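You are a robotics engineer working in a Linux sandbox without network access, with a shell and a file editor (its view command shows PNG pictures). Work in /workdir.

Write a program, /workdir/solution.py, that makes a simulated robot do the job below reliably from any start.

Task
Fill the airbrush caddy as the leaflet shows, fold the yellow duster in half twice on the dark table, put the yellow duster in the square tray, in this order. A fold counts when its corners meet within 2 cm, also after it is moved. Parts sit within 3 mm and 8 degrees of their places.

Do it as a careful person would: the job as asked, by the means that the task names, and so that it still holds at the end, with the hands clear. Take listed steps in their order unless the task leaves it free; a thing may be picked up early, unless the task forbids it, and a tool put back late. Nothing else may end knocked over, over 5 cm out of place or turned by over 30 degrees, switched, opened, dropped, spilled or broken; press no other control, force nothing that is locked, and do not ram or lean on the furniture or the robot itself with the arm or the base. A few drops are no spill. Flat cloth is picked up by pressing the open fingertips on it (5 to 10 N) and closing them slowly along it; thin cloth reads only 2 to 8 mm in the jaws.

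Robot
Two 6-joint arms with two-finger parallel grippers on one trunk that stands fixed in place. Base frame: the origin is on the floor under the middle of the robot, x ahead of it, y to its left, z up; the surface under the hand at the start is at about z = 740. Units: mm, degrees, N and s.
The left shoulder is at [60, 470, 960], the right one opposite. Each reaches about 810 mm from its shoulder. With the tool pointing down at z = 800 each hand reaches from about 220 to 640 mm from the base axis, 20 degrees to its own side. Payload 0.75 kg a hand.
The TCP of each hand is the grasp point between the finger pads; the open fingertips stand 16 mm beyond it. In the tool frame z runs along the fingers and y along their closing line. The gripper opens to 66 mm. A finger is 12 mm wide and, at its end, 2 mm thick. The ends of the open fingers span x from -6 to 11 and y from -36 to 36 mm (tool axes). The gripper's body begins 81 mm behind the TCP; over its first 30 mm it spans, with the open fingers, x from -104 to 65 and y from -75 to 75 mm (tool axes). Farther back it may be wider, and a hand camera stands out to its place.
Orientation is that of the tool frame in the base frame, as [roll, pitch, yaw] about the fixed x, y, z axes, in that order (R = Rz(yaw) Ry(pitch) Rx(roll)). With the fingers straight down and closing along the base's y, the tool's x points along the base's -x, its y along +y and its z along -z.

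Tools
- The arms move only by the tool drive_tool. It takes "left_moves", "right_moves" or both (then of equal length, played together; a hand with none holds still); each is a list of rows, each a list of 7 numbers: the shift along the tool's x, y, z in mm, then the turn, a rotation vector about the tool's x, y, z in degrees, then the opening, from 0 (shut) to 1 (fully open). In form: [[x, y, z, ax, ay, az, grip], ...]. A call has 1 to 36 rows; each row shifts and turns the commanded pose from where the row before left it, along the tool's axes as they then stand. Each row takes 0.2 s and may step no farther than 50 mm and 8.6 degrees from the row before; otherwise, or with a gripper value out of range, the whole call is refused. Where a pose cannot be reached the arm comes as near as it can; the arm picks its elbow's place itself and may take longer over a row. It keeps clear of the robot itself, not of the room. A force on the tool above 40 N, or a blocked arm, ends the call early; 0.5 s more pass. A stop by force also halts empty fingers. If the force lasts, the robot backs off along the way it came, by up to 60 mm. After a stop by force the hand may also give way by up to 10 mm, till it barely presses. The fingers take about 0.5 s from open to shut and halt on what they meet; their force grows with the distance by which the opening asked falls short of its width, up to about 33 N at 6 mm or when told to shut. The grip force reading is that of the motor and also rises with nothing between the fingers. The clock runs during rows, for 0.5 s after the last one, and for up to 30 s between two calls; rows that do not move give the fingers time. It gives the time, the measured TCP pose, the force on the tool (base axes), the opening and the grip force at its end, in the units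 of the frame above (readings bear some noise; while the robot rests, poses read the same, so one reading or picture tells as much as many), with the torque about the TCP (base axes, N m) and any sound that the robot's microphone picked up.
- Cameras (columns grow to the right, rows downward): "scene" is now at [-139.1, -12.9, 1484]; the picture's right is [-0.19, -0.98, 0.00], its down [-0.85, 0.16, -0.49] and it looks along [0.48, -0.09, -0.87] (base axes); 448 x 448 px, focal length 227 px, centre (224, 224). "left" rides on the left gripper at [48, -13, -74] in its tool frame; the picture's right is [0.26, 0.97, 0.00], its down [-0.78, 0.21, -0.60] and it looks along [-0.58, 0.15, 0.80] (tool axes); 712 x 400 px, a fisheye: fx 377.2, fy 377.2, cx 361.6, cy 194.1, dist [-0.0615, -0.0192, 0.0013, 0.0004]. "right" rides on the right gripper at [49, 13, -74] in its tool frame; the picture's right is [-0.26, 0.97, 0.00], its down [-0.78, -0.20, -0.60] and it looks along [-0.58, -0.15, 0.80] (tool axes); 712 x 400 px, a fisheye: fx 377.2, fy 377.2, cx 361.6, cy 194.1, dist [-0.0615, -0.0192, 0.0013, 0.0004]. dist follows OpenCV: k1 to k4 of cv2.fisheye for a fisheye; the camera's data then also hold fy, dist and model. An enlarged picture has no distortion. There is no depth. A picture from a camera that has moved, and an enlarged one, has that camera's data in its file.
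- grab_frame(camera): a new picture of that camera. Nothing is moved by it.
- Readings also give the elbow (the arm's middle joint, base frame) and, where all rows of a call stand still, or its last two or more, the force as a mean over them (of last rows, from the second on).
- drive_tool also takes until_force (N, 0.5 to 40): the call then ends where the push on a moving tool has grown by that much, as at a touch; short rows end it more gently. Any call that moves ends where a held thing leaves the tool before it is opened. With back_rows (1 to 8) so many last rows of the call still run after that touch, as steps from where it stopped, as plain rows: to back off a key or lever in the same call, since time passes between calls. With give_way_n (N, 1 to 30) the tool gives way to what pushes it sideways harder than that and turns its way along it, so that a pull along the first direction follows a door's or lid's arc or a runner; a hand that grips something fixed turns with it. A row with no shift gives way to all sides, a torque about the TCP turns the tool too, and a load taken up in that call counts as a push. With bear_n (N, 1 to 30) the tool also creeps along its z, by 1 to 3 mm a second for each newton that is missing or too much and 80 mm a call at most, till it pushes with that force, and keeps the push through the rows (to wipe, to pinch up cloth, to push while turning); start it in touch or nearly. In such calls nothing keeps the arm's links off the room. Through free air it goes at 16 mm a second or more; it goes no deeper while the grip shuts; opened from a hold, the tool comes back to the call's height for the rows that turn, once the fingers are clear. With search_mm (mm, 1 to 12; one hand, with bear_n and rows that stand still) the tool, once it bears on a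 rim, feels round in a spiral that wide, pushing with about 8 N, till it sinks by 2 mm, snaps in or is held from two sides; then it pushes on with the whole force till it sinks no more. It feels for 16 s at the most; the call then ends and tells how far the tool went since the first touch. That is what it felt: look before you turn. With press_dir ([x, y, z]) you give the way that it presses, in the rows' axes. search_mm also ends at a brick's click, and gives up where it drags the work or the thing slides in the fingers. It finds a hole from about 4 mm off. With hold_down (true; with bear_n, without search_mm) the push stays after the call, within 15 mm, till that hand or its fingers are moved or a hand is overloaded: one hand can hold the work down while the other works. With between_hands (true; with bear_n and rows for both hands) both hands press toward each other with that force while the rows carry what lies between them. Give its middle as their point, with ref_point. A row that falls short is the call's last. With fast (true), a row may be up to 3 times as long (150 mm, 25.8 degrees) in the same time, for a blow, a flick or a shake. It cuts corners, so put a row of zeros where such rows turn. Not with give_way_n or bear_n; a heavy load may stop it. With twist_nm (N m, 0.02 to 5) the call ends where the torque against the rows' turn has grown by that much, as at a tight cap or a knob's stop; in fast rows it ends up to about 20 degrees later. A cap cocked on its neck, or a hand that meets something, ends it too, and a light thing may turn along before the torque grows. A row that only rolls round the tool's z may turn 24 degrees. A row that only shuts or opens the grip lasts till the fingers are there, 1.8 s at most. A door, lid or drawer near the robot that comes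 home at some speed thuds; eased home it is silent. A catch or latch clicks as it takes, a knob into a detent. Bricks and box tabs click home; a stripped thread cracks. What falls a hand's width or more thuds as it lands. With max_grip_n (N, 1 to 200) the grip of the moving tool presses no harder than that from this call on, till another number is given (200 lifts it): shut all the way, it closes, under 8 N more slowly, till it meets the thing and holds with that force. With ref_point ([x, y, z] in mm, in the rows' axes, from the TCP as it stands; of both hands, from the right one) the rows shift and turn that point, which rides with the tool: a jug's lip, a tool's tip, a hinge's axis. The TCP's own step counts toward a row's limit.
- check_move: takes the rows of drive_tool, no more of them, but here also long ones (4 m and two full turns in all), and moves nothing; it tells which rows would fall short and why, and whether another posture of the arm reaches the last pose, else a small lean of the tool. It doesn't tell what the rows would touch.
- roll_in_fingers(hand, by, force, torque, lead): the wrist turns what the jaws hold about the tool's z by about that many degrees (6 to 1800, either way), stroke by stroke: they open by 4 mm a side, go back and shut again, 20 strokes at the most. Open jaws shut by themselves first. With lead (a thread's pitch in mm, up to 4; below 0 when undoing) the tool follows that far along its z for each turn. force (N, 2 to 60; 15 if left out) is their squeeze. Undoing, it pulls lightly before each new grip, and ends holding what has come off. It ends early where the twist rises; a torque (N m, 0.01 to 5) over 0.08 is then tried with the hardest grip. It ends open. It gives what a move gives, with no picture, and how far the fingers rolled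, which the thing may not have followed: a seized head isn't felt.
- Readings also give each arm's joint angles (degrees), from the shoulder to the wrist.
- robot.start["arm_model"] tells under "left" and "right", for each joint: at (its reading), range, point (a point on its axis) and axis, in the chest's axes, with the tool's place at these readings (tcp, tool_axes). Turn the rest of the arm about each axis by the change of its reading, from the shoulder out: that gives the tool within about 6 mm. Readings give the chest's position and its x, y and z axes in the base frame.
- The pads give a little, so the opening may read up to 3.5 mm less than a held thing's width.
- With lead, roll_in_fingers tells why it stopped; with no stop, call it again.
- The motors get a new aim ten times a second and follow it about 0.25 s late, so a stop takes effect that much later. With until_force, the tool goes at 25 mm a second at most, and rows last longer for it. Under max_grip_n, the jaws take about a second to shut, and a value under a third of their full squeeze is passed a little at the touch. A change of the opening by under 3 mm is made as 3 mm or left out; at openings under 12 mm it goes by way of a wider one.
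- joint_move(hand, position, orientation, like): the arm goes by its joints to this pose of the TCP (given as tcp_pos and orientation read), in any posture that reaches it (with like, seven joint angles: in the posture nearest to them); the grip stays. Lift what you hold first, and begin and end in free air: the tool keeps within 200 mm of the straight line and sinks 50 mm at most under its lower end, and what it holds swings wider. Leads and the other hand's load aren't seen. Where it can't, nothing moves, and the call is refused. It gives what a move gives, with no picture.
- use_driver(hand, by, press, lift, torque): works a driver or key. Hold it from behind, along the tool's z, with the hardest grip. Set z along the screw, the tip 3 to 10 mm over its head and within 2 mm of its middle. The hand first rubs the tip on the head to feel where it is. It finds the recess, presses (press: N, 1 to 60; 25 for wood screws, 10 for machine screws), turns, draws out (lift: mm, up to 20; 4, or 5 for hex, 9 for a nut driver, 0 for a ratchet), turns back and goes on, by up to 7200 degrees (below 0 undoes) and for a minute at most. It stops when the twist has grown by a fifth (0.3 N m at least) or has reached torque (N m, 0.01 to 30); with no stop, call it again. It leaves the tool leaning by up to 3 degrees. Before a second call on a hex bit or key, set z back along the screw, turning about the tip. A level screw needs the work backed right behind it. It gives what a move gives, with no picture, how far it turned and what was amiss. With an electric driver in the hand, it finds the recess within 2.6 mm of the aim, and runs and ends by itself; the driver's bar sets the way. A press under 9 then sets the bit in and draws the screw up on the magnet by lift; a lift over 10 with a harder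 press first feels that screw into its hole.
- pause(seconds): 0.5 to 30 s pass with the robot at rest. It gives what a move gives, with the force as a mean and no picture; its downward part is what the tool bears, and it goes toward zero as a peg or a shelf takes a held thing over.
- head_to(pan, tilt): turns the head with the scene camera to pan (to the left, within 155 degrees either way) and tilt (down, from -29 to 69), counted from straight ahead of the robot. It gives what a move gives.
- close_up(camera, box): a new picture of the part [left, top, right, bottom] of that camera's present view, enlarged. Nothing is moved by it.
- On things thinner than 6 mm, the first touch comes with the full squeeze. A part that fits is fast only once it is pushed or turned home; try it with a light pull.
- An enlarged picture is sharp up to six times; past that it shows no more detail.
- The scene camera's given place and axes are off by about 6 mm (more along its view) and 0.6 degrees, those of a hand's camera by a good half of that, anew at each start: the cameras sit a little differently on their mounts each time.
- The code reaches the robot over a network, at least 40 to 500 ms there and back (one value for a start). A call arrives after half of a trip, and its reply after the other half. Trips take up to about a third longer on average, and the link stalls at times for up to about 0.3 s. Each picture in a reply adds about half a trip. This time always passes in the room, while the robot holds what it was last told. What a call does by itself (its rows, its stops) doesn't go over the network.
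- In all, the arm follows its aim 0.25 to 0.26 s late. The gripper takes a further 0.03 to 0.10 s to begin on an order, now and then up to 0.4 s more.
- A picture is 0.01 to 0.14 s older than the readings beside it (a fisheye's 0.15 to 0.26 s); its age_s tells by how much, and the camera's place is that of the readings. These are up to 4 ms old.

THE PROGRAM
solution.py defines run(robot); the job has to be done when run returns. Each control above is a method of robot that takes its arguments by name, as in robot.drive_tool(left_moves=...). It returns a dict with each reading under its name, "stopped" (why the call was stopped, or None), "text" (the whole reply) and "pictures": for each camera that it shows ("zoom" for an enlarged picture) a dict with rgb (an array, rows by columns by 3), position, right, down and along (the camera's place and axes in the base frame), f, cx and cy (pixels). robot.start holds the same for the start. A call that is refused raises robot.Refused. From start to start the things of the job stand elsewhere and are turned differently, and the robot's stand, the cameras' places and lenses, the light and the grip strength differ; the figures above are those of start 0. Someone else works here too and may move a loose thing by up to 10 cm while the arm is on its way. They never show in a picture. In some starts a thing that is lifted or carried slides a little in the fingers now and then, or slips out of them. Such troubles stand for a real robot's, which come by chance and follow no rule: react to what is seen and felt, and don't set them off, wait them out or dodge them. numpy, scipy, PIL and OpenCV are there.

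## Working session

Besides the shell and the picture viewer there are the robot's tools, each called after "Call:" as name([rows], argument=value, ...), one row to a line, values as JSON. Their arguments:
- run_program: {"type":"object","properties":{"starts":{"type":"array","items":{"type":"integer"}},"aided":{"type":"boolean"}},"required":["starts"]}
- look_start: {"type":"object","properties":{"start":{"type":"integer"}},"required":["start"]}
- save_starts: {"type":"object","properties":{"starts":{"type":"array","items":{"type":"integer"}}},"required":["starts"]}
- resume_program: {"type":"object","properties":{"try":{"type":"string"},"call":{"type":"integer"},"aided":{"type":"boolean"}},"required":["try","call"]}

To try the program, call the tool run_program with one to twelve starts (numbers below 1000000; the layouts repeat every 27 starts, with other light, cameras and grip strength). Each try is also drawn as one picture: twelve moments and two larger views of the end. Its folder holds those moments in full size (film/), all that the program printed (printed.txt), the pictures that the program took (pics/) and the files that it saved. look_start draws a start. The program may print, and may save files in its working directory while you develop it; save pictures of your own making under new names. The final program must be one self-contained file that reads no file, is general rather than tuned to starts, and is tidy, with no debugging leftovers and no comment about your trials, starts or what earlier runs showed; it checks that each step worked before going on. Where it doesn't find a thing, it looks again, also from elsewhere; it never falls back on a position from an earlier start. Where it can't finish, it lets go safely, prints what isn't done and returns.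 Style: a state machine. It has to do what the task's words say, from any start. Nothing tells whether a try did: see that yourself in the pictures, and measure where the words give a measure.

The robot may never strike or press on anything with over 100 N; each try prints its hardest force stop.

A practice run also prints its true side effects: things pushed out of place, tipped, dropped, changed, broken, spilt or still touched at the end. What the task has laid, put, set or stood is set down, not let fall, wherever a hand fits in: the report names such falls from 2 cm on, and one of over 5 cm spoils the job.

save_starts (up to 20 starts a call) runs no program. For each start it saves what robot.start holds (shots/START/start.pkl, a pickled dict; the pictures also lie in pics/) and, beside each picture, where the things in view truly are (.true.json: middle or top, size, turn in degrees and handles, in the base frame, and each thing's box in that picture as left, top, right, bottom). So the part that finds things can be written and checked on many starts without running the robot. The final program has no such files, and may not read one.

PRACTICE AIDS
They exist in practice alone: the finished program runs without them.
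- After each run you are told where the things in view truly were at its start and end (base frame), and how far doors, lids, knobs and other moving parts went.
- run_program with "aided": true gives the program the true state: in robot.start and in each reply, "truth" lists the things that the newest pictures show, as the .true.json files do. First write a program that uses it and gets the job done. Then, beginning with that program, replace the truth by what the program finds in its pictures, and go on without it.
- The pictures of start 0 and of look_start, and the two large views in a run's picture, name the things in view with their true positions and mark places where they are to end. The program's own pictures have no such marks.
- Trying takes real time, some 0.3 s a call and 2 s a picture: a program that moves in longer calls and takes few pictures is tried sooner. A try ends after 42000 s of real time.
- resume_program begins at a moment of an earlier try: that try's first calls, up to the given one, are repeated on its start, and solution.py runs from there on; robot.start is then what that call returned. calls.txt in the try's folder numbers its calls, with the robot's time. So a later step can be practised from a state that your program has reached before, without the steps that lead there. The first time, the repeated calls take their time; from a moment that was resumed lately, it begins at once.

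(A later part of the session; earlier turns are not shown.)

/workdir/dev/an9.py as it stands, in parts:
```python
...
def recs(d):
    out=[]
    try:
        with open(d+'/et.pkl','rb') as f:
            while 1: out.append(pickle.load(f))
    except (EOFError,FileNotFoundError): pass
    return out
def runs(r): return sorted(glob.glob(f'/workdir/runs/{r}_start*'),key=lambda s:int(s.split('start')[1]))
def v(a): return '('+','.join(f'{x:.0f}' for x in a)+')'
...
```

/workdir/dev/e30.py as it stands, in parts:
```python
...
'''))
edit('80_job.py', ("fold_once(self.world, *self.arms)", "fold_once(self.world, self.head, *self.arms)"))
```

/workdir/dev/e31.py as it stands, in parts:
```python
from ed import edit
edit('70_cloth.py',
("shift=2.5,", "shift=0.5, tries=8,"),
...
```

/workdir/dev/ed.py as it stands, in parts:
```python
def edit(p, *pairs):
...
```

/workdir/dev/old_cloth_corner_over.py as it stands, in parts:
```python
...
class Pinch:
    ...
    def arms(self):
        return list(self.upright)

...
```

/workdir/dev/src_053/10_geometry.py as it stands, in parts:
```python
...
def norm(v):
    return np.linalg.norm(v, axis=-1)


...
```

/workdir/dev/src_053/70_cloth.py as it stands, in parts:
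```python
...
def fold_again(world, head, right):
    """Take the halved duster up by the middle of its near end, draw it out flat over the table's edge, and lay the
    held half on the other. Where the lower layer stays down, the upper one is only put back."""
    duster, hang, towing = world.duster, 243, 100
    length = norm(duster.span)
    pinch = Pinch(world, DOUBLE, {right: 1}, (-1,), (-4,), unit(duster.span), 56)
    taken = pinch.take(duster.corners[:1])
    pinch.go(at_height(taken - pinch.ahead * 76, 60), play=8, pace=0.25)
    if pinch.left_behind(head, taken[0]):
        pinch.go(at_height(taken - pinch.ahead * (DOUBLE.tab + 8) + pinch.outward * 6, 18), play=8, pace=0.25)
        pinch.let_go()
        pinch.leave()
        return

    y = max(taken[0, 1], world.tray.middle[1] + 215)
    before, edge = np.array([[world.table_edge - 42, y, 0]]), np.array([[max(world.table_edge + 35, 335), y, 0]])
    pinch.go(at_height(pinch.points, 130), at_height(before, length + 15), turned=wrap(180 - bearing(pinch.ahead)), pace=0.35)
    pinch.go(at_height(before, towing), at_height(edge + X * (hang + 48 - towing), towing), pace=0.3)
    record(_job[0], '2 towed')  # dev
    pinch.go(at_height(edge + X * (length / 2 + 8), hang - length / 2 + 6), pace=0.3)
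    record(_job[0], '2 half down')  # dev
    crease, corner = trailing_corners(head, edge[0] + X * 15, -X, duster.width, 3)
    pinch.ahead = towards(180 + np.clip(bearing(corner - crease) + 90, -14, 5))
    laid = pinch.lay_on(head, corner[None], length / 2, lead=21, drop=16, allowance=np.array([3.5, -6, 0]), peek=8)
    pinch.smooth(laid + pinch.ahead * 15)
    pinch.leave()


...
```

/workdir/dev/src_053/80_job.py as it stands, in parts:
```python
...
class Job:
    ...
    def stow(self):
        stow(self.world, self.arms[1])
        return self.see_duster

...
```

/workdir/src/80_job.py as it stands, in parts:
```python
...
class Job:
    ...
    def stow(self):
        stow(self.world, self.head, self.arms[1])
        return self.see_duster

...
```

Call:
run_program(starts=[8479,8507,8536,8564,8592,8621,8649,8677,8712,8742,8774,3062], aided=true)

```text
start 8479: the program ran to its end; ended at 607 s after 270 calls; force stops 0; side effects: none; picture: runs/054_start8479/film.png
truly, at the start (base frame, mm): airbrush middle [367.0, 180.0, 756.0], turned -90.0 degrees; red paint bottle middle [316.0, 195.0, 771.0], turned 13.0 degrees; yellow paint bottle middle [316.0, 246.0, 771.0], turned 88.0 degrees; blue paint bottle middle [476.0, -34.0, 772.0], turned 122.0 degrees; green paint bottle middle [444.0, 105.0, 781.0], turned -148.0 degrees; cleaner bottle middle [377.0, 46.0, 784.0], turned 100.0 degrees; large colour cup middle [419.0, -16.0, 756.0], turned -78.0 degrees; small colour cup middle [384.0, 356.0, 753.0], turned -165.0 degrees; moisture trap middle [456.0, 150.0, 772.0], turned -75.0 degrees; brass hose coupler middle [429.0, 13.0, 748.0], turned -12.0 degrees; nozzle pot middle [570.0, 43.0, 764.0], turned -48.0 degrees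; needle oil bottle middle [451.0, 352.0, 761.0], turned -93.0 degrees; yellow duster middle [472.0, -124.0, 741.0], its own corners [[605.0, -260.0, 741.0], [609.0, 0.0, 741.0], [346.0, 7.0, 741.0], [342.0, -253.0, 741.0]], 100% lying open; dark table top [550.0, -100.0, 740.0], turned -90.0 degrees; square tray top [471.0, -395.0, 744.0], turned 90.0 degrees; airbrush project board middle [511.0, 190.0, 745.0], turned -90.0 degrees
truly, at the end (base frame, mm): airbrush middle [367.0, 180.0, 756.0], turned -90.0 degrees; red paint bottle middle [316.0, 195.0, 771.0], turned 13.0 degrees; yellow paint bottle middle [316.0, 246.0, 771.0], turned 88.0 degrees; blue paint bottle middle [651.0, 138.0, 790.0], turned 162.0 degrees; green paint bottle middle [444.0, 105.0, 781.0], turned -148.0 degrees; cleaner bottle middle [650.0, 285.0, 793.0], turned 129.0 degrees; large colour cup middle [605.0, 288.0, 774.0], turned -10.0 degrees; small colour cup middle [384.0, 356.0, 753.0], turned -165.0 degrees; moisture trap middle [456.0, 150.0, 772.0], turned -75.0 degrees; brass hose coupler middle [493.0, 71.0, 765.0], turned 118.0 degrees; nozzle pot middle [605.0, 128.0, 773.0], turned 32.0 degrees; needle oil bottle middle [451.0, 352.0, 761.0], turned -93.0 degrees; yellow duster middle [468.0, -395.0, 750.0], its own corners [[402.0, -333.0, 745.0], [405.0, -333.0, 747.0], [410.0, -334.0, 749.0], [407.0, -347.0, 745.0]], 26% lying open; dark table top [550.0, -100.0, 740.0], turned -90.0 degrees; square tray top [471.0, -395.0, 744.0], turned 90.0 degrees; square tray middle [471.0, -395.0, 751.0], turned -90.0 degrees
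Not done: the airbrush is not in the caddy; the moisture trap is not in the caddy; the small colour cup is not in the caddy; the large colour cup is not in the caddy; the needle oil bottle is not in the caddy; the nozzle pot is not in the caddy; the brass hose coupler is not in the caddy; the cleaner bottle is not in the caddy; the green paint bottle is not in the caddy; the blue paint bottle is not in the caddy; the yellow paint bottle is not in the caddy; the red paint bottle is not in the caddy

start 8507: the program ran to its end; ended at 496 s after 220 calls; force stops 0; side effects: none; picture: runs/054_start8507/film.png
truly, at the start (base frame, mm): airbrush middle [367.0, 230.0, 756.0], turned -90.0 degrees; red paint bottle middle [319.0, 181.0, 771.0], turned 84.0 degrees; yellow paint bottle middle [432.0, 212.0, 781.0], turned 35.0 degrees; blue paint bottle middle [471.0, 9.0, 772.0], turned -12.0 degrees; green paint bottle middle [334.0, 402.0, 771.0], turned -67.0 degrees; cleaner bottle middle [559.0, 452.0, 755.0], turned 0.0 degrees; large colour cup middle [427.0, -1.0, 756.0], turned 179.0 degrees; small colour cup middle [387.0, 380.0, 763.0], turned -174.0 degrees; moisture trap middle [491.0, 156.0, 772.0], turned 22.0 degrees; brass hose coupler middle [478.0, 200.0, 765.0], turned 162.0 degrees; nozzle pot middle [383.0, 60.0, 750.0], turned -178.0 degrees; needle oil bottle middle [319.0, 356.0, 761.0], turned 18.0 degrees; yellow duster middle [472.0, -73.0, 741.0], its own corners [[605.0, -210.0, 741.0], [609.0, 51.0, 741.0], [346.0, 57.0, 741.0], [342.0, -203.0, 741.0]], 100% lying open; dark table top [550.0, -50.0, 740.0], turned -90.0 degrees; square tray top [471.0, -345.0, 744.0], turned 90.0 degrees; airbrush project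 board middle [511.0, 240.0, 745.0], turned -90.0 degrees
truly, at the end (base frame, mm): airbrush middle [367.0, 230.0, 756.0], turned -90.0 degrees; red paint bottle middle [319.0, 181.0, 771.0], turned 84.0 degrees; yellow paint bottle middle [432.0, 212.0, 781.0], turned 35.0 degrees; blue paint bottle middle [651.0, 190.0, 790.0], turned -11.0 degrees; green paint bottle middle [334.0, 402.0, 771.0], turned -67.0 degrees; cleaner bottle middle [559.0, 452.0, 755.0], turned 0.0 degrees; large colour cup middle [606.0, 339.0, 774.0], turned -160.0 degrees; small colour cup middle [387.0, 380.0, 763.0], turned -174.0 degrees; moisture trap middle [491.0, 156.0, 772.0], turned 22.0 degrees; brass hose coupler middle [478.0, 200.0, 765.0], turned 162.0 degrees; nozzle pot middle [428.0, 120.0, 764.0], turned -72.0 degrees; needle oil bottle middle [319.0, 356.0, 761.0], turned 18.0 degrees; yellow duster middle [474.0, -343.0, 749.0], its own corners [[410.0, -275.0, 745.0], [410.0, -279.0, 748.0], [412.0, -287.0, 750.0], [414.0, -288.0, 745.0]], 26% lying open; dark table top [550.0, -50.0, 740.0], turned -90.0 degrees; square tray top [471.0, -345.0, 744.0], turned 90.0 degrees; square tray middle [471.0, -345.0, 751.0], turned -90.0 degrees
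Not done: the airbrush is not in the caddy; the moisture trap is not in the caddy; the small colour cup is not in the caddy; the large colour cup is not in the caddy; the needle oil bottle is not in the caddy; the nozzle pot is not in the caddy; the brass hose coupler is not in the caddy; the cleaner bottle is not in the caddy; the green paint bottle is not in the caddy; the blue paint bottle is not in the caddy; the yellow paint bottle is not in the caddy; the red paint bottle is not in the caddy

start 8536: the program ran to its end; ended at 629 s after 267 calls; force stops 0; side effects: none; picture: runs/054_start8536/film.png
truly, at the start (base frame, mm): airbrush middle [317.0, 230.0, 756.0], turned -90.0 degrees; red paint bottle middle [498.0, 13.0, 772.0], turned -20.0 degrees; yellow paint bottle middle [405.0, 8.0, 772.0], turned 119.0 degrees; blue paint bottle middle [423.0, 69.0, 772.0], turned 170.0 degrees; green paint bottle middle [265.0, 248.0, 771.0], turned -6.0 degrees; cleaner bottle middle [322.0, 115.0, 784.0], turned 62.0 degrees; large colour cup middle [412.0, 200.0, 765.0], turned 35.0 degrees; small colour cup middle [266.0, 77.0, 753.0], turned 106.0 degrees; moisture trap middle [327.0, 406.0, 762.0], turned -132.0 degrees; brass hose coupler middle [356.0, 4.0, 756.0], turned 89.0 degrees; nozzle pot middle [404.0, 150.0, 764.0], turned -168.0 degrees; needle oil bottle middle [458.0, 404.0, 761.0], turned -77.0 degrees; yellow duster middle [422.0, -74.0, 741.0], its own corners [[555.0, -210.0, 741.0], [559.0, 50.0, 741.0], [296.0, 57.0, 741.0], [292.0, -203.0, 741.0]], 100% lying open; dark table top [500.0, -50.0, 740.0], turned -90.0 degrees; square tray top [421.0, -345.0, 744.0], turned 90.0 degrees; square tray middle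 [421.0, -345.0, 751.0], turned -90.0 degrees
truly, at the end (base frame, mm): airbrush middle [317.0, 230.0, 756.0], turned -90.0 degrees; red paint bottle middle [602.0, 282.0, 790.0], turned 10.0 degrees; yellow paint bottle middle [602.0, 236.0, 790.0], turned 144.0 degrees; blue paint bottle middle [602.0, 188.0, 790.0], turned -150.0 degrees; green paint bottle middle [265.0, 248.0, 771.0], turned -6.0 degrees; cleaner bottle middle [322.0, 115.0, 784.0], turned 62.0 degrees; large colour cup middle [412.0, 200.0, 765.0], turned 35.0 degrees; small colour cup middle [555.0, 295.0, 772.0], turned 82.0 degrees; moisture trap middle [327.0, 406.0, 762.0], turned -132.0 degrees; brass hose coupler middle [555.0, 216.0, 774.0], turned 133.0 degrees; nozzle pot middle [404.0, 150.0, 764.0], turned -168.0 degrees; needle oil bottle middle [458.0, 404.0, 761.0], turned -77.0 degrees; yellow duster middle [427.0, -349.0, 749.0], its own corners [[363.0, -281.0, 745.0], [368.0, -281.0, 747.0], [375.0, -282.0, 748.0], [363.0, -297.0, 745.0]], 26% lying open; dark table top [500.0, -50.0, 740.0], turned -90.0 degrees; square tray top [421.0, -345.0, 744.0], turned 90.0 degrees; square tray middle [421.0, -345.0, 751.0], turned -90.0 degrees
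Not done: the airbrush is not in the caddy; the moisture trap is not in the caddy; the small colour cup is not in the caddy; the large colour cup is not in the caddy; the needle oil bottle is not in the caddy; the nozzle pot is not in the caddy; the brass hose coupler is not in the caddy; the cleaner bottle is not in the caddy; the green paint bottle is not in the caddy; the blue paint bottle is not in the caddy; the yellow paint bottle is not in the caddy; the red paint bottle is not in the caddy

start 8564: the program ran to its end; ended at 536 s after 227 calls; force stops 0; side effects: none; picture: runs/054_start8564/film.png
truly, at the start (base frame, mm): airbrush middle [417.0, 280.0, 756.0], turned -90.0 degrees; red paint bottle middle [481.0, 232.0, 781.0], turned -90.0 degrees; yellow paint bottle middle [514.0, 471.0, 752.0], turned 0.0 degrees; blue paint bottle middle [514.0, 158.0, 781.0], turned -157.0 degrees; green paint bottle middle [533.0, 372.0, 781.0], turned -19.0 degrees; cleaner bottle middle [528.0, 244.0, 784.0], turned -23.0 degrees; large colour cup middle [417.0, 156.0, 765.0], turned 58.0 degrees; small colour cup middle [508.0, 62.0, 754.0], turned 93.0 degrees; moisture trap middle [519.0, -6.0, 763.0], turned -55.0 degrees; brass hose coupler middle [418.0, 435.0, 765.0], turned 90.0 degrees; nozzle pot middle [366.0, 432.0, 754.0], turned 104.0 degrees; needle oil bottle middle [353.0, 299.0, 761.0], turned 44.0 degrees; yellow duster middle [522.0, -23.0, 741.0], its own corners [[655.0, -160.0, 741.0], [659.0, 101.0, 741.0], [396.0, 108.0, 741.0], [392.0, -153.0, 741.0]], 100% lying open; dark table top [599.0, 0.0, 740.0], turned -90.0 degrees; square tray top [521.0, -295.0, 744.0], turned 90.0 degrees; airbrush project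 board middle [561.0, 290.0, 745.0], turned -90.0 degrees
truly, at the end (base frame, mm): airbrush middle [417.0, 280.0, 756.0], turned -90.0 degrees; red paint bottle middle [481.0, 232.0, 781.0], turned -90.0 degrees; yellow paint bottle middle [514.0, 471.0, 752.0], turned 0.0 degrees; blue paint bottle middle [514.0, 158.0, 781.0], turned -157.0 degrees; green paint bottle middle [533.0, 372.0, 781.0], turned -19.0 degrees; cleaner bottle middle [528.0, 244.0, 784.0], turned -23.0 degrees; large colour cup middle [417.0, 156.0, 765.0], turned 58.0 degrees; brass hose coupler middle [418.0, 435.0, 765.0], turned 90.0 degrees; nozzle pot middle [366.0, 432.0, 754.0], turned 104.0 degrees; needle oil bottle middle [353.0, 299.0, 761.0], turned 44.0 degrees; yellow duster middle [523.0, -297.0, 750.0], its own corners [[454.0, -236.0, 745.0], [457.0, -234.0, 746.0], [466.0, -234.0, 748.0], [458.0, -251.0, 745.0]], 26% lying open; dark table top [599.0, 0.0, 740.0], turned -90.0 degrees; square tray top [521.0, -295.0, 744.0], turned 90.0 degrees; square tray middle [521.0, -295.0, 751.0], turned -90.0 degrees
Not done: the airbrush is not in the caddy; the moisture trap is not in the caddy; the small colour cup is not in the caddy; the large colour cup is not in the caddy; the needle oil bottle is not in the caddy; the nozzle pot is not in the caddy; the brass hose coupler is not in the caddy; the cleaner bottle is not in the caddy; the green paint bottle is not in the caddy; the blue paint bottle is not in the caddy; the yellow paint bottle is not in the caddy; the red paint bottle is not in the caddy

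start 8592: the program ran to its end; ended at 606 s after 257 calls; force stops 0; side effects: none; picture: runs/054_start8592/film.png
truly, at the start (base frame, mm): airbrush middle [293.0, 366.0, 761.0], turned 73.0 degrees; red paint bottle middle [468.0, 473.0, 752.0], turned -178.0 degrees; yellow paint bottle middle [521.0, 456.0, 771.0], turned 176.0 degrees; blue paint bottle middle [302.0, 251.0, 781.0], turned -114.0 degrees; green paint bottle middle [545.0, 77.0, 773.0], turned 147.0 degrees; cleaner bottle middle [433.0, 314.0, 784.0], turned -84.0 degrees; large colour cup middle [316.0, 142.0, 765.0], turned 34.0 degrees; small colour cup middle [380.0, 417.0, 763.0], turned 47.0 degrees; moisture trap middle [420.0, 482.0, 750.0], turned -2.0 degrees; brass hose coupler middle [350.0, 211.0, 765.0], turned -103.0 degrees; nozzle pot middle [394.0, 57.0, 755.0], turned -60.0 degrees; needle oil bottle middle [421.0, -42.0, 762.0], turned 143.0 degrees; yellow duster middle [422.0, -23.0, 741.0], its own corners [[555.0, -160.0, 741.0], [559.0, 101.0, 741.0], [296.0, 108.0, 741.0], [292.0, -153.0, 741.0]], 100% lying open; dark table top [499.0, 0.0, 740.0], turned -90.0 degrees; square tray top [421.0, -295.0, 744.0], turned 90.0 degrees; airbrush project board middle [461.0, 290.0, 745.0], turned -90.0 degrees
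truly, at the end (base frame, mm): airbrush middle [293.0, 366.0, 761.0], turned 73.0 degrees; red paint bottle middle [468.0, 473.0, 752.0], turned -178.0 degrees; yellow paint bottle middle [521.0, 456.0, 771.0], turned 176.0 degrees; blue paint bottle middle [302.0, 251.0, 781.0], turned -114.0 degrees; green paint bottle middle [602.0, 192.0, 790.0], turned 147.0 degrees; cleaner bottle middle [433.0, 314.0, 784.0], turned -84.0 degrees; large colour cup middle [556.0, 388.0, 774.0], turned 72.0 degrees; small colour cup middle [380.0, 417.0, 763.0], turned 47.0 degrees; moisture trap middle [420.0, 482.0, 750.0], turned -2.0 degrees; brass hose coupler middle [350.0, 211.0, 765.0], turned -103.0 degrees; nozzle pot middle [556.0, 228.0, 773.0], turned -61.0 degrees; needle oil bottle middle [554.0, 189.0, 780.0], turned -176.0 degrees; yellow duster middle [416.0, -295.0, 749.0], its own corners [[341.0, -242.0, 745.0], [341.0, -247.0, 748.0], [344.0, -251.0, 750.0], [350.0, -256.0, 745.0]], 26% lying open; dark table top [499.0, 0.0, 740.0], turned -90.0 degrees; square tray top [421.0, -295.0, 744.0], turned 90.0 degrees; square tray middle [421.0, -295.0, 751.0], turned -90.0 degrees
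Setback in fill: the fingers do not get round the green paint bottle.
Not done: the airbrush is not in the caddy; the moisture trap is not in the caddy; the small colour cup is not in the caddy; the large colour cup is not in the caddy; the needle oil bottle is not in the caddy; the nozzle pot is not in the caddy; the brass hose coupler is not in the caddy; the cleaner bottle is not in the caddy; the green paint bottle is not in the caddy; the blue paint bottle is not in the caddy; the yellow paint bottle is not in the caddy; the red paint bottle is not in the caddy

start 8621: the program ran to its end; ended at 575 s after 216 calls; force stops 0; side effects: none; picture: runs/054_start8621/film.png
truly, at the start (base frame, mm): airbrush middle [375.0, 287.0, 749.0], turned -106.0 degrees; red paint bottle middle [473.0, 459.0, 781.0], turned 117.0 degrees; yellow paint bottle middle [490.0, 392.0, 781.0], turned 104.0 degrees; blue paint bottle middle [367.0, 432.0, 771.0], turned -125.0 degrees; green paint bottle middle [496.0, 218.0, 781.0], turned 61.0 degrees; cleaner bottle middle [451.0, 128.0, 775.0], turned -111.0 degrees; large colour cup middle [608.0, 507.0, 759.0], turned 78.0 degrees; small colour cup middle [548.0, 417.0, 763.0], turned -55.0 degrees; brass hose coupler middle [413.0, 400.0, 765.0], turned 34.0 degrees; needle oil bottle middle [395.0, 485.0, 771.0], turned -95.0 degrees; yellow duster middle [522.0, 27.0, 741.0], its own corners [[655.0, -110.0, 741.0], [659.0, 151.0, 741.0], [396.0, 158.0, 741.0], [392.0, -103.0, 741.0]], 100% lying open; dark table top [599.0, 50.0, 740.0], turned -90.0 degrees; square tray top [521.0, -245.0, 744.0], turned 90.0 degrees; square tray middle [521.0, -245.0, 751.0], turned -90.0 degrees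; airbrush project board middle [561.0, 340.0, 745.0], turned -90.0 degrees; caddy leaflet middle [748.0, -87.0, 885.0], turned -90.0 degrees
truly, at the end (base frame, mm): airbrush middle [375.0, 287.0, 749.0], turned -106.0 degrees; red paint bottle middle [473.0, 459.0, 781.0], turned 117.0 degrees; yellow paint bottle middle [490.0, 392.0, 781.0], turned 104.0 degrees; blue paint bottle middle [367.0, 432.0, 771.0], turned -125.0 degrees; green paint bottle middle [496.0, 218.0, 781.0], turned 61.0 degrees; cleaner bottle middle [702.0, 434.0, 793.0], turned -54.0 degrees; large colour cup middle [608.0, 507.0, 759.0], turned 78.0 degrees; small colour cup middle [548.0, 417.0, 763.0], turned -55.0 degrees; brass hose coupler middle [413.0, 400.0, 765.0], turned 34.0 degrees; needle oil bottle middle [395.0, 485.0, 771.0], turned -95.0 degrees; yellow duster middle [521.0, -247.0, 749.0], its own corners [[453.0, -185.0, 745.0], [449.0, -186.0, 746.0], [458.0, -187.0, 748.0], [459.0, -207.0, 745.0]], 26% lying open; dark table top [599.0, 50.0, 740.0], turned -90.0 degrees; square tray top [521.0, -245.0, 744.0], turned 90.0 degrees; airbrush project board middle [561.0, 340.0, 745.0], turned -90.0 degrees
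Not done: the airbrush is not in the caddy; the moisture trap is not in the caddy; the small colour cup is not in the caddy; the large colour cup is not in the caddy; the needle oil bottle is not in the caddy; the nozzle pot is not in the caddy; the brass hose coupler is not in the caddy; the cleaner bottle is not in the caddy; the green paint bottle is not in the caddy; the blue paint bottle is not in the caddy; the yellow paint bottle is not in the caddy; the red paint bottle is not in the caddy

start 8649: the program ran to its end; ended at 607 s after 267 calls; force stops 0; side effects: none; picture: runs/054_start8649/film.png
truly, at the start (base frame, mm): airbrush middle [367.0, 280.0, 756.0], turned -90.0 degrees; red paint bottle middle [457.0, 21.0, 772.0], turned -84.0 degrees; yellow paint bottle middle [348.0, 454.0, 771.0], turned 22.0 degrees; blue paint bottle middle [578.0, 48.0, 772.0], turned 101.0 degrees; green paint bottle middle [343.0, 403.0, 781.0], turned -169.0 degrees; cleaner bottle middle [441.0, 305.0, 784.0], turned 92.0 degrees; large colour cup middle [458.0, 417.0, 765.0], turned -55.0 degrees; small colour cup middle [389.0, 63.0, 754.0], turned -71.0 degrees; moisture trap middle [430.0, 216.0, 772.0], turned 159.0 degrees; brass hose coupler middle [507.0, 80.0, 756.0], turned 180.0 degrees; nozzle pot middle [439.0, 364.0, 764.0], turned -116.0 degrees; needle oil bottle middle [527.0, 462.0, 748.0], turned 0.0 degrees; yellow duster middle [472.0, -23.0, 741.0], its own corners [[605.0, -160.0, 741.0], [609.0, 101.0, 741.0], [346.0, 108.0, 741.0], [342.0, -153.0, 741.0]], 100% lying open; dark table top [549.0, 0.0, 740.0], turned -90.0 degrees; square tray top [471.0, -295.0, 744.0], turned 90.0 degrees; airbrush project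 board middle [511.0, 290.0, 745.0], turned -90.0 degrees
truly, at the end (base frame, mm): airbrush middle [367.0, 280.0, 756.0], turned -90.0 degrees; red paint bottle middle [651.0, 333.0, 790.0], turned -44.0 degrees; yellow paint bottle middle [348.0, 454.0, 771.0], turned 22.0 degrees; blue paint bottle middle [652.0, 239.0, 790.0], turned 62.0 degrees; green paint bottle middle [343.0, 403.0, 781.0], turned -169.0 degrees; cleaner bottle middle [441.0, 305.0, 784.0], turned 92.0 degrees; large colour cup middle [458.0, 417.0, 765.0], turned -55.0 degrees; small colour cup middle [605.0, 344.0, 772.0], turned -30.0 degrees; moisture trap middle [430.0, 216.0, 772.0], turned 159.0 degrees; brass hose coupler middle [606.0, 265.0, 774.0], turned -154.0 degrees; nozzle pot middle [439.0, 364.0, 764.0], turned -116.0 degrees; needle oil bottle middle [527.0, 462.0, 748.0], turned 0.0 degrees; yellow duster middle [468.0, -295.0, 749.0], its own corners [[399.0, -231.0, 745.0], [400.0, -233.0, 747.0], [407.0, -237.0, 749.0], [408.0, -244.0, 745.0]], 27% lying open; dark table top [549.0, 0.0, 740.0], turned -90.0 degrees; square tray top [471.0, -295.0, 744.0], turned 90.0 degrees; square tray middle [471.0, -295.0, 751.0], turned -90.0 degrees
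Not done: the airbrush is not in the caddy; the moisture trap is not in the caddy; the small colour cup is not in the caddy; the large colour cup is not in the caddy; the needle oil bottle is not in the caddy; the nozzle pot is not in the caddy; the brass hose coupler is not in the caddy; the cleaner bottle is not in the caddy; the green paint bottle is not in the caddy; the blue paint bottle is not in the caddy; the yellow paint bottle is not in the caddy; the red paint bottle is not in the caddy

start 8677: the program ran to its end; ended at 700 s after 271 calls; force stops 0; side effects: none; picture: runs/054_start8677/film.png
truly, at the start (base frame, mm): airbrush middle [382.0, 193.0, 756.0], turned -118.0 degrees; red paint bottle middle [507.0, 251.0, 781.0], turned 44.0 degrees; yellow paint bottle middle [602.0, 337.0, 781.0], turned -176.0 degrees; blue paint bottle middle [496.0, 127.0, 781.0], turned 51.0 degrees; green paint bottle middle [395.0, 87.0, 781.0], turned 95.0 degrees; cleaner bottle middle [460.0, 47.0, 784.0], turned 172.0 degrees; large colour cup middle [542.0, 115.0, 765.0], turned -14.0 degrees; small colour cup middle [454.0, -10.0, 755.0], turned -6.0 degrees; moisture trap middle [529.0, 201.0, 772.0], turned 10.0 degrees; nozzle pot middle [610.0, 24.0, 754.0], turned -1.0 degrees; needle oil bottle middle [410.0, 329.0, 771.0], turned 127.0 degrees; yellow duster middle [522.0, -124.0, 741.0], its own corners [[655.0, -260.0, 741.0], [659.0, 0.0, 741.0], [396.0, 7.0, 741.0], [392.0, -253.0, 741.0]], 100% lying open; dark table top [600.0, -100.0, 740.0], turned -90.0 degrees; square tray top [521.0, -395.0, 744.0], turned 90.0 degrees; airbrush project board middle [561.0, 190.0, 745.0], turned -90.0 degrees; square tray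 middle [521.0, -395.0, 751.0], turned -90.0 degrees
truly, at the end (base frame, mm): airbrush middle [382.0, 193.0, 756.0], turned -118.0 degrees; red paint bottle middle [507.0, 251.0, 781.0], turned 44.0 degrees; yellow paint bottle middle [602.0, 337.0, 781.0], turned -176.0 degrees; blue paint bottle middle [496.0, 127.0, 781.0], turned 51.0 degrees; green paint bottle middle [395.0, 87.0, 781.0], turned 95.0 degrees; cleaner bottle middle [700.0, 285.0, 793.0], turned 141.0 degrees; large colour cup middle [542.0, 115.0, 765.0], turned -14.0 degrees; small colour cup middle [655.0, 244.0, 772.0], turned -7.0 degrees; moisture trap middle [529.0, 201.0, 772.0], turned 10.0 degrees; nozzle pot middle [656.0, 128.0, 773.0], turned -4.0 degrees; needle oil bottle middle [410.0, 329.0, 771.0], turned 127.0 degrees; yellow duster middle [526.0, -399.0, 750.0], its own corners [[460.0, -338.0, 745.0], [461.0, -333.0, 745.0], [470.0, -334.0, 747.0], [465.0, -351.0, 745.0]], 26% lying open; dark table top [600.0, -100.0, 740.0], turned -90.0 degrees; square tray top [521.0, -395.0, 744.0], turned 90.0 degrees; square tray middle [521.0, -395.0, 751.0], turned -90.0 degrees
Not done: the airbrush is not in the caddy; the moisture trap is not in the caddy; the small colour cup is not in the caddy; the large colour cup is not in the caddy; the needle oil bottle is not in the caddy; the nozzle pot is not in the caddy; the brass hose coupler is not in the caddy; the cleaner bottle is not in the caddy; the green paint bottle is not in the caddy; the blue paint bottle is not in the caddy; the yellow paint bottle is not in the caddy; the red paint bottle is not in the caddy

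start 8712: the program ran to its end; ended at 506 s after 199 calls; force stops 0; side effects: none; picture: runs/054_start8712/film.png
truly, at the start (base frame, mm): airbrush middle [317.0, 330.0, 756.0], turned -90.0 degrees; red paint bottle middle [480.0, 44.0, 772.0], turned -36.0 degrees; yellow paint bottle middle [273.0, 446.0, 771.0], turned -77.0 degrees; blue paint bottle middle [278.0, 490.0, 771.0], turned 6.0 degrees; green paint bottle middle [381.0, 398.0, 781.0], turned -90.0 degrees; cleaner bottle middle [395.0, 286.0, 784.0], turned 175.0 degrees; large colour cup middle [421.0, 218.0, 765.0], turned -87.0 degrees; small colour cup middle [494.0, 193.0, 763.0], turned -126.0 degrees; moisture trap middle [450.0, 417.0, 772.0], turned -36.0 degrees; brass hose coupler middle [301.0, 208.0, 765.0], turned 42.0 degrees; nozzle pot middle [524.0, 137.0, 756.0], turned -26.0 degrees; needle oil bottle middle [323.0, 489.0, 771.0], turned -45.0 degrees; yellow duster middle [422.0, 27.0, 741.0], its own corners [[555.0, -110.0, 741.0], [559.0, 151.0, 741.0], [296.0, 158.0, 741.0], [292.0, -103.0, 741.0]], 100% lying open; dark table top [499.0, 50.0, 740.0], turned -90.0 degrees; square tray top [421.0, -245.0, 744.0], turned 90.0 degrees; airbrush project board middle [461.0, 340.0, 745.0], turned -90.0 degrees
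truly, at the end (base frame, mm): airbrush middle [317.0, 330.0, 756.0], turned -90.0 degrees; red paint bottle middle [602.0, 383.0, 790.0], turned -6.0 degrees; yellow paint bottle middle [273.0, 446.0, 771.0], turned -77.0 degrees; blue paint bottle middle [278.0, 490.0, 771.0], turned 6.0 degrees; green paint bottle middle [381.0, 398.0, 781.0], turned -90.0 degrees; cleaner bottle middle [395.0, 286.0, 784.0], turned 175.0 degrees; large colour cup middle [421.0, 218.0, 765.0], turned -87.0 degrees; small colour cup middle [494.0, 193.0, 763.0], turned -126.0 degrees; moisture trap middle [450.0, 417.0, 772.0], turned -36.0 degrees; brass hose coupler middle [301.0, 208.0, 765.0], turned 42.0 degrees; nozzle pot middle [555.0, 278.0, 773.0], turned 14.0 degrees; needle oil bottle middle [323.0, 489.0, 771.0], turned -45.0 degrees; yellow duster middle [425.0, -245.0, 750.0], its own corners [[362.0, -180.0, 745.0], [359.0, -182.0, 747.0], [369.0, -181.0, 748.0], [367.0, -193.0, 745.0]], 26% lying open; dark table top [499.0, 50.0, 740.0], turned -90.0 degrees; square tray top [421.0, -245.0, 744.0], turned 90.0 degrees; airbrush project board middle [461.0, 340.0, 745.0], turned -90.0 degrees
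Not done: the airbrush is not in the caddy; the moisture trap is not in the caddy; the small colour cup is not in the caddy; the large colour cup is not in the caddy; the needle oil bottle is not in the caddy; the nozzle pot is not in the caddy; the brass hose coupler is not in the caddy; the cleaner bottle is not in the caddy; the green paint bottle is not in the caddy; the blue paint bottle is not in the caddy; the yellow paint bottle is not in the caddy; the red paint bottle is not in the caddy

start 8742: the program ran to its end; ended at 457 s after 184 calls; force stops 0; side effects: none; picture: runs/054_start8742/film.png
truly, at the start (base frame, mm): airbrush middle [333.0, 358.0, 751.0], turned 14.0 degrees; red paint bottle middle [292.0, 48.0, 781.0], turned -133.0 degrees; yellow paint bottle middle [380.0, 257.0, 781.0], turned -73.0 degrees; blue paint bottle middle [314.0, 147.0, 781.0], turned 77.0 degrees; green paint bottle middle [492.0, 371.0, 752.0], turned 0.0 degrees; cleaner bottle middle [399.0, 126.0, 784.0], turned 5.0 degrees; large colour cup middle [505.0, -98.0, 756.0], turned -148.0 degrees; small colour cup middle [389.0, 190.0, 763.0], turned -154.0 degrees; moisture trap middle [454.0, 240.0, 772.0], turned 170.0 degrees; brass hose coupler middle [433.0, 330.0, 765.0], turned 128.0 degrees; nozzle pot middle [329.0, 234.0, 764.0], turned 174.0 degrees; needle oil bottle middle [453.0, 84.0, 771.0], turned -76.0 degrees; yellow duster middle [422.0, -123.0, 741.0], its own corners [[555.0, -260.0, 741.0], [559.0, 1.0, 741.0], [296.0, 8.0, 741.0], [292.0, -253.0, 741.0]], 100% lying open; dark table top [500.0, -100.0, 740.0], turned -90.0 degrees; square tray top [421.0, -395.0, 744.0], turned 90.0 degrees; caddy leaflet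 middle [643.0, -224.0, 885.0], turned -93.0 degrees
truly, at the end (base frame, mm): airbrush middle [333.0, 358.0, 751.0], turned 14.0 degrees; red paint bottle middle [292.0, 48.0, 781.0], turned -133.0 degrees; yellow paint bottle middle [380.0, 257.0, 781.0], turned -73.0 degrees; blue paint bottle middle [314.0, 147.0, 781.0], turned 77.0 degrees; green paint bottle middle [492.0, 371.0, 752.0], turned 0.0 degrees; cleaner bottle middle [399.0, 126.0, 784.0], turned 5.0 degrees; small colour cup middle [389.0, 190.0, 763.0], turned -154.0 degrees; moisture trap middle [454.0, 240.0, 772.0], turned 170.0 degrees; brass hose coupler middle [433.0, 330.0, 765.0], turned 128.0 degrees; nozzle pot middle [329.0, 234.0, 764.0], turned 174.0 degrees; needle oil bottle middle [453.0, 84.0, 771.0], turned -76.0 degrees; yellow duster middle [431.0, -400.0, 749.0], its own corners [[369.0, -327.0, 746.0], [373.0, -340.0, 748.0], [378.0, -334.0, 748.0], [372.0, -339.0, 745.0]], 27% lying open; dark table top [500.0, -100.0, 740.0], turned -90.0 degrees; square tray top [421.0, -395.0, 744.0], turned 90.0 degrees; square tray middle [421.0, -395.0, 751.0], turned -90.0 degrees
Not done: the airbrush is not in the caddy; the moisture trap is not in the caddy; the small colour cup is not in the caddy; the large colour cup is not in the caddy; the needle oil bottle is not in the caddy; the nozzle pot is not in the caddy; the brass hose coupler is not in the caddy; the cleaner bottle is not in the caddy; the green paint bottle is not in the caddy; the blue paint bottle is not in the caddy; the yellow paint bottle is not in the caddy; the red paint bottle is not in the caddy

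start 8774: the program ran to its end; ended at 482 s after 202 calls; force stops 0; side effects: none; picture: runs/054_start8774/film.png
truly, at the start (base frame, mm): airbrush middle [417.0, 230.0, 756.0], turned -90.0 degrees; red paint bottle middle [573.0, 12.0, 772.0], turned -130.0 degrees; yellow paint bottle middle [621.0, 388.0, 781.0], turned 115.0 degrees; blue paint bottle middle [528.0, 238.0, 781.0], turned 51.0 degrees; green paint bottle middle [486.0, 429.0, 752.0], turned 178.0 degrees; cleaner bottle middle [415.0, 341.0, 784.0], turned 108.0 degrees; large colour cup middle [582.0, 94.0, 765.0], turned -2.0 degrees; small colour cup middle [360.0, 271.0, 753.0], turned -69.0 degrees; moisture trap middle [548.0, 283.0, 772.0], turned 30.0 degrees; brass hose coupler middle [491.0, 186.0, 765.0], turned -95.0 degrees; nozzle pot middle [519.0, 327.0, 764.0], turned 64.0 degrees; needle oil bottle middle [421.0, 118.0, 771.0], turned 38.0 degrees; yellow duster middle [534.0, -97.0, 741.0], its own corners [[667.0, -233.0, 741.0], [671.0, 27.0, 741.0], [408.0, 35.0, 741.0], [404.0, -225.0, 741.0]], 100% lying open; dark table top [600.0, -50.0, 740.0], turned -90.0 degrees; square tray top [521.0, -345.0, 744.0], turned 90.0 degrees; airbrush project board middle [561.0, 240.0, 745.0], turned -90.0 degrees
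truly, at the end (base frame, mm): airbrush middle [417.0, 230.0, 756.0], turned -90.0 degrees; red paint bottle middle [702.0, 283.0, 790.0], turned -52.0 degrees; yellow paint bottle middle [621.0, 388.0, 781.0], turned 115.0 degrees; blue paint bottle middle [528.0, 238.0, 781.0], turned 51.0 degrees; green paint bottle middle [486.0, 429.0, 752.0], turned 178.0 degrees; cleaner bottle middle [415.0, 341.0, 784.0], turned 108.0 degrees; large colour cup middle [582.0, 94.0, 765.0], turned -2.0 degrees; small colour cup middle [360.0, 271.0, 753.0], turned -69.0 degrees; moisture trap middle [548.0, 283.0, 772.0], turned 30.0 degrees; brass hose coupler middle [491.0, 186.0, 765.0], turned -95.0 degrees; nozzle pot middle [519.0, 327.0, 764.0], turned 64.0 degrees; needle oil bottle middle [421.0, 118.0, 771.0], turned 38.0 degrees; yellow duster middle [523.0, -347.0, 749.0], its own corners [[473.0, -274.0, 745.0], [468.0, -276.0, 746.0], [467.0, -279.0, 748.0], [476.0, -292.0, 745.0]], 25% lying open; dark table top [600.0, -50.0, 740.0], turned -90.0 degrees; square tray top [521.0, -345.0, 744.0], turned 90.0 degrees; square tray middle [521.0, -345.0, 751.0], turned -90.0 degrees
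Not done: the airbrush is not in the caddy; the moisture trap is not in the caddy; the small colour cup is not in the caddy; the large colour cup is not in the caddy; the needle oil bottle is not in the caddy; the nozzle pot is not in the caddy; the brass hose coupler is not in the caddy; the cleaner bottle is not in the caddy; the green paint bottle is not in the caddy; the blue paint bottle is not in the caddy; the yellow paint bottle is not in the caddy; the red paint bottle is not in the caddy

start 3062: the program ran to its end; ended at 690 s after 329 calls; force stops 0; side effects: none; picture: runs/054_start3062/film.png
truly, at the start (base frame, mm): airbrush middle [417.0, 280.0, 756.0], turned -90.0 degrees; red paint bottle middle [481.0, 341.0, 781.0], turned -172.0 degrees; yellow paint bottle middle [540.0, 427.0, 781.0], turned -89.0 degrees; blue paint bottle middle [514.0, 163.0, 781.0], turned -106.0 degrees; green paint bottle middle [473.0, 277.0, 781.0], turned 43.0 degrees; cleaner bottle middle [402.0, 422.0, 784.0], turned -4.0 degrees; large colour cup middle [415.0, 141.0, 765.0], turned 93.0 degrees; small colour cup middle [359.0, 381.0, 748.0], turned -90.0 degrees; moisture trap middle [545.0, 377.0, 772.0], turned 58.0 degrees; brass hose coupler middle [589.0, 28.0, 756.0], turned -141.0 degrees; nozzle pot middle [364.0, 314.0, 754.0], turned 160.0 degrees; needle oil bottle middle [553.0, 79.0, 762.0], turned -44.0 degrees; yellow duster middle [522.0, -23.0, 741.0], its own corners [[655.0, -160.0, 741.0], [659.0, 101.0, 741.0], [396.0, 108.0, 741.0], [392.0, -153.0, 741.0]], 100% lying open; dark table top [599.0, 0.0, 740.0], turned -90.0 degrees; square tray top [521.0, -295.0, 744.0], turned 90.0 degrees; airbrush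 project board middle [561.0, 290.0, 745.0], turned -90.0 degrees
truly, at the end (base frame, mm): airbrush middle [602.0, 290.0, 765.0], turned -90.0 degrees; red paint bottle middle [702.0, 333.0, 790.0], turned 26.0 degrees; yellow paint bottle middle [701.0, 287.0, 790.0], turned 60.0 degrees; blue paint bottle middle [702.0, 239.0, 790.0], turned -167.0 degrees; green paint bottle middle [702.0, 192.0, 790.0], turned -127.0 degrees; cleaner bottle middle [701.0, 384.0, 793.0], turned 26.0 degrees; large colour cup middle [656.0, 388.0, 774.0], turned 133.0 degrees; small colour cup middle [655.0, 344.0, 772.0], turned 39.0 degrees; brass hose coupler middle [656.0, 266.0, 774.0], turned -121.0 degrees; nozzle pot middle [656.0, 228.0, 773.0], turned -140.0 degrees; needle oil bottle middle [656.0, 188.0, 780.0], turned -55.0 degrees; yellow duster middle [522.0, -23.0, 741.0], its own corners [[655.0, -160.0, 741.0], [659.0, 100.0, 741.0], [396.0, 108.0, 741.0], [392.0, -153.0, 741.0]], 100% lying open; dark table top [599.0, 0.0, 740.0], turned -90.0 degrees; square tray top [521.0, -295.0, 744.0], turned 90.0 degrees; square tray middle [521.0, -295.0, 751.0], turned -90.0 degrees
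Setback in fill: the fingers do not get round the yellow paint bottle.
Not done: the duster is not in the tray, folded twice
```

```bash
cd /workdir/dev; cat > an61.py <<'EOF'
from an9 import *
from an60 import local
def spread(c): return np.linalg.norm(c[:,None]-c,axis=-1).max()
for pat in sys.argv[1].split(','):
  for d in runs(pat):
    R=recs(d); g={}
    for r in R:
        if r['c'] is not None: g[r['tag']]=r
    if '2 left' not in g: continue
    out=[]
    for k in ('2 left','2 smoothed','2 stroked','3 left','stowed'):
        if k not in g: out.append('-'); continue
        c=g[k]['c']; e=(c-c[0])[:,:2]
        if k[0]!='2': e=e@np.array([[0,1],[-1,0]])
        out.append('%3.0f,%3.0f %3.0f,%3.0f %3.0f,%3.0f =%2.0f'%(*e[1],*e[2],*e[3],spread(c)))
    h=g['half']['c']
    print(d[-4:],sum(r['tag']=='2 before' for r in R),'n',v((h[2]-h[1])[:2]),'f',v((h[3]-h[0])[:2]),' | '.join(out))
EOF
python an61.py 054
```

```text
8479 1 n (7,11) f (-5,15)  -2,  2   3, 15  13,  3 =16 |  -3,  5   0,  2  13,  3 =16 |  -2,  4   1,  2  14,  2 =16 |   0,  4   2, 10  13,  5 =14 |   0,  3   1,  8  14,  5 =15
8507 1 n (10,5) f (-1,18)   4,  1   9,  5  15,  2 =15 |   4, -2   9, -2  15,  2 =15 |   4, -3  11, -1  15,  2 =15 |   5,  0  13,  2  14,  4 =15 |   4,  0  12,  2  13,  4 =14
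8536 1 n (6,9) f (-3,14)  -5,  8  -1, 12  14, -1 =21 |  -4,  3  -3, 10  15, -1 =21 |  -4,  3  -2, 10  15, -2 =21 |   1,  6   3, 14  14,  1 =17 |   0,  5   1, 12  16,  0 =19
8564 1 n (11,6) f (-3,16)  -3,  5  -1, 16  14,  1 =21 |  -3,  0  -1,  6  14,  1 =17 |  -3,  1   0,  5  15,  0 =18 |  -3,  4   0, 11  14,  5 =17 |  -2,  3  -2, 12  15,  4 =19
8592 1 n (9,9) f (-5,17)   3,  4   7, 16  15,  2 =18 |   3,  0   7, 10  15,  1 =15 |   3,  0   7,  9  15,  1 =15 |   4,  0  12,  5  12,  9 =15 |   5,  0   9,  3  14,  9 =17
8621 1 n (9,8) f (-5,17)   1,  1   4, 12  14,  1 =15 |   1, -3   4,  5  14,  1 =14 |   1, -3   4,  4  14,  1 =14 |   5, -5   6,  3  11, 10 =16 |   1, -4   2,  5  22,  6 =23
8649 1 n (8,8) f (-5,14)   3,  2  11,  6  16,  2 =16 |   3,  2  10,  2  16,  2 =16 |   3,  1  10,  1  16,  1 =16 |   2,  1   8,  6  10,  7 =12 |   2,  1   6,  8  13,  9 =16
8677 1 n (10,3) f (-2,17)  -3,  3   2,  5  13,  2 =16 |  -4,  4  -2, 10  13,  3 =17 |  -4,  4  -1, 10  13,  2 =17 |  -3,  2  -1, 11  12,  5 =15 |  -5,  1  -4, 10  13,  5 =18
8712 1 n (6,11) f (-6,15)   2, -1   5, 12  14,  3 =14 |   3, -4   5,  4  14,  3 =14 |   3, -5   4,  3  14,  3 =14 |   4, -3   6,  5  15,  3 =15 |   2, -3   1,  7  13,  5 =14
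8742 1 n (7,6) f (-3,15)   9,  2   5, 18  20, -3 =26 |   8,  0   4,  8  18, -3 =18 |   9, -1   4,  8  19, -4 =19 |  14,  4  12,  9  13,  3 =15 |  13,  4   7,  9  12,  3 =14
8774 2 n (3,11) f (-5,15)   3, -3   0,  7  18,  7 =19 |   3, -6  -1,  3  18,  7 =20 |   4, -6   1,  1  19,  7 =20 |   3, -5   8, -4  18,  3 =18 |   2, -5   5, -6  18,  3 =18
```

```bash
cd /workdir/dev; grep -h "WALL start\|WALL end" ../runs/054_*/notes.txt | awk '{print $4,$5}' | tr '\n' ' '; echo; for d in ../runs/053_*; do stat -c %y $d/printed.txt $d/solution.py | cut -c12-19 | tr '\n' ' '; echo -n '| '; done; echo
cp src_053/70_cloth.py ../src/70_cloth.py; python - <<'EOF'
from ed import edit
edit('70_cloth.py',("allowance=np.array([3.5, -6, 0])","allowance=np.array([3, -5, 0])"))
edit('80_job.py',("stow(self.world, self.head, self.arms[1])","stow(self.world, self.arms[1])"))
EOF
diff -r src_053 ../src | grep -c '^[<>]'; python build.py; python lint.py | grep -v "unused local"; grep -n "# dev\|note(\|record(\|open(" ../solution.py | head; grep -h "do not get round\|at grasp" ../runs/054_start3062/notes.txt ../runs/054_start8592/notes.txt | cut -c1-110
```

```text
start 07:54:40 end 08:25:59 start 07:54:05 end 08:30:27 start 07:54:41 end 08:27:35 start 07:54:05 end 08:32:06 start 07:54:40 end 08:29:20 start 07:54:03 end 08:32:21 start 07:54:41 end 08:31:35 start 07:54:03 end 08:31:06 start 07:54:36 end 08:35:31 start 07:54:41 end 08:28:43 start 07:54:05 end 08:26:40 start 07:54:04 end 08:28:05 
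06:37:45 06:12:35 | 06:55:27 06:12:37 | 06:27:24 06:12:37 | 06:33:22 06:12:36 | 06:32:04 06:12:16 | 06:38:09 06:12:34 | 06:49:46 06:12:16 | 06:37:56 06:12:14 | 06:24:50 06:12:14 | 06:12:35 06:12:34 | 06:12:17 06:12:16 | 06:12:17 06:12:16 | 
66
2813 lines
unused globals ['run']
unused attrs []
long lines [(908, 137), (1058, 139), (1642, 141), (1769, 138), (2109, 152), (2309, 138)]
[]
[29 119s] at grasp 2.97 [-1.19  0.26 -1.01]
[50 156s] at grasp 1.35 [-1.81 -0.45 -1.08]
[73 204s] at grasp 4.26 [-0.5  -0.53  0.16]
[94 246s] at grasp 1.39 [-0.12  0.24 -1.11]
[110 276s] at grasp 1.71 [ 0.11  0.31 -1.04]
[137 324s] at grasp 1.31 [ 0.3  -0.44  0.7 ]
[158 362s] at grasp 1.37 [-0.42 -0.22  0.01]
[175 398s] at grasp 1.09 [ 0.2   0.08 -1.65]
[191 432s] at grasp 1.22 [0.27 0.38 0.82]
[207 463s] at grasp 1.1 [-0.54  0.15  0.42]
[231 509s] at grasp 0.94 [ 0.58  0.02 -0.46]
[257 559s] TROUBLE fill the fingers do not get round the yellow paint bottle
[272 584s] at grasp 0.72 [ 0.2  -0.41 -0.41]
[295 633s] at grasp 0.81 [-0.57  0.03 -0.58]
[23 78s] at grasp 3.05 [ 0.35 -0.3  -0.89]
[42 113s] at grasp 2.94 [ 0.18 -0.1   0.41]
[60 144s] at grasp 0.98 [-0.03  0.3   0.12]
[83 182s] TROUBLE fill the fingers do not get round the green paint bottle
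[100 237s] at grasp 0.75 [ 0.62 -0.2   1.12]
```

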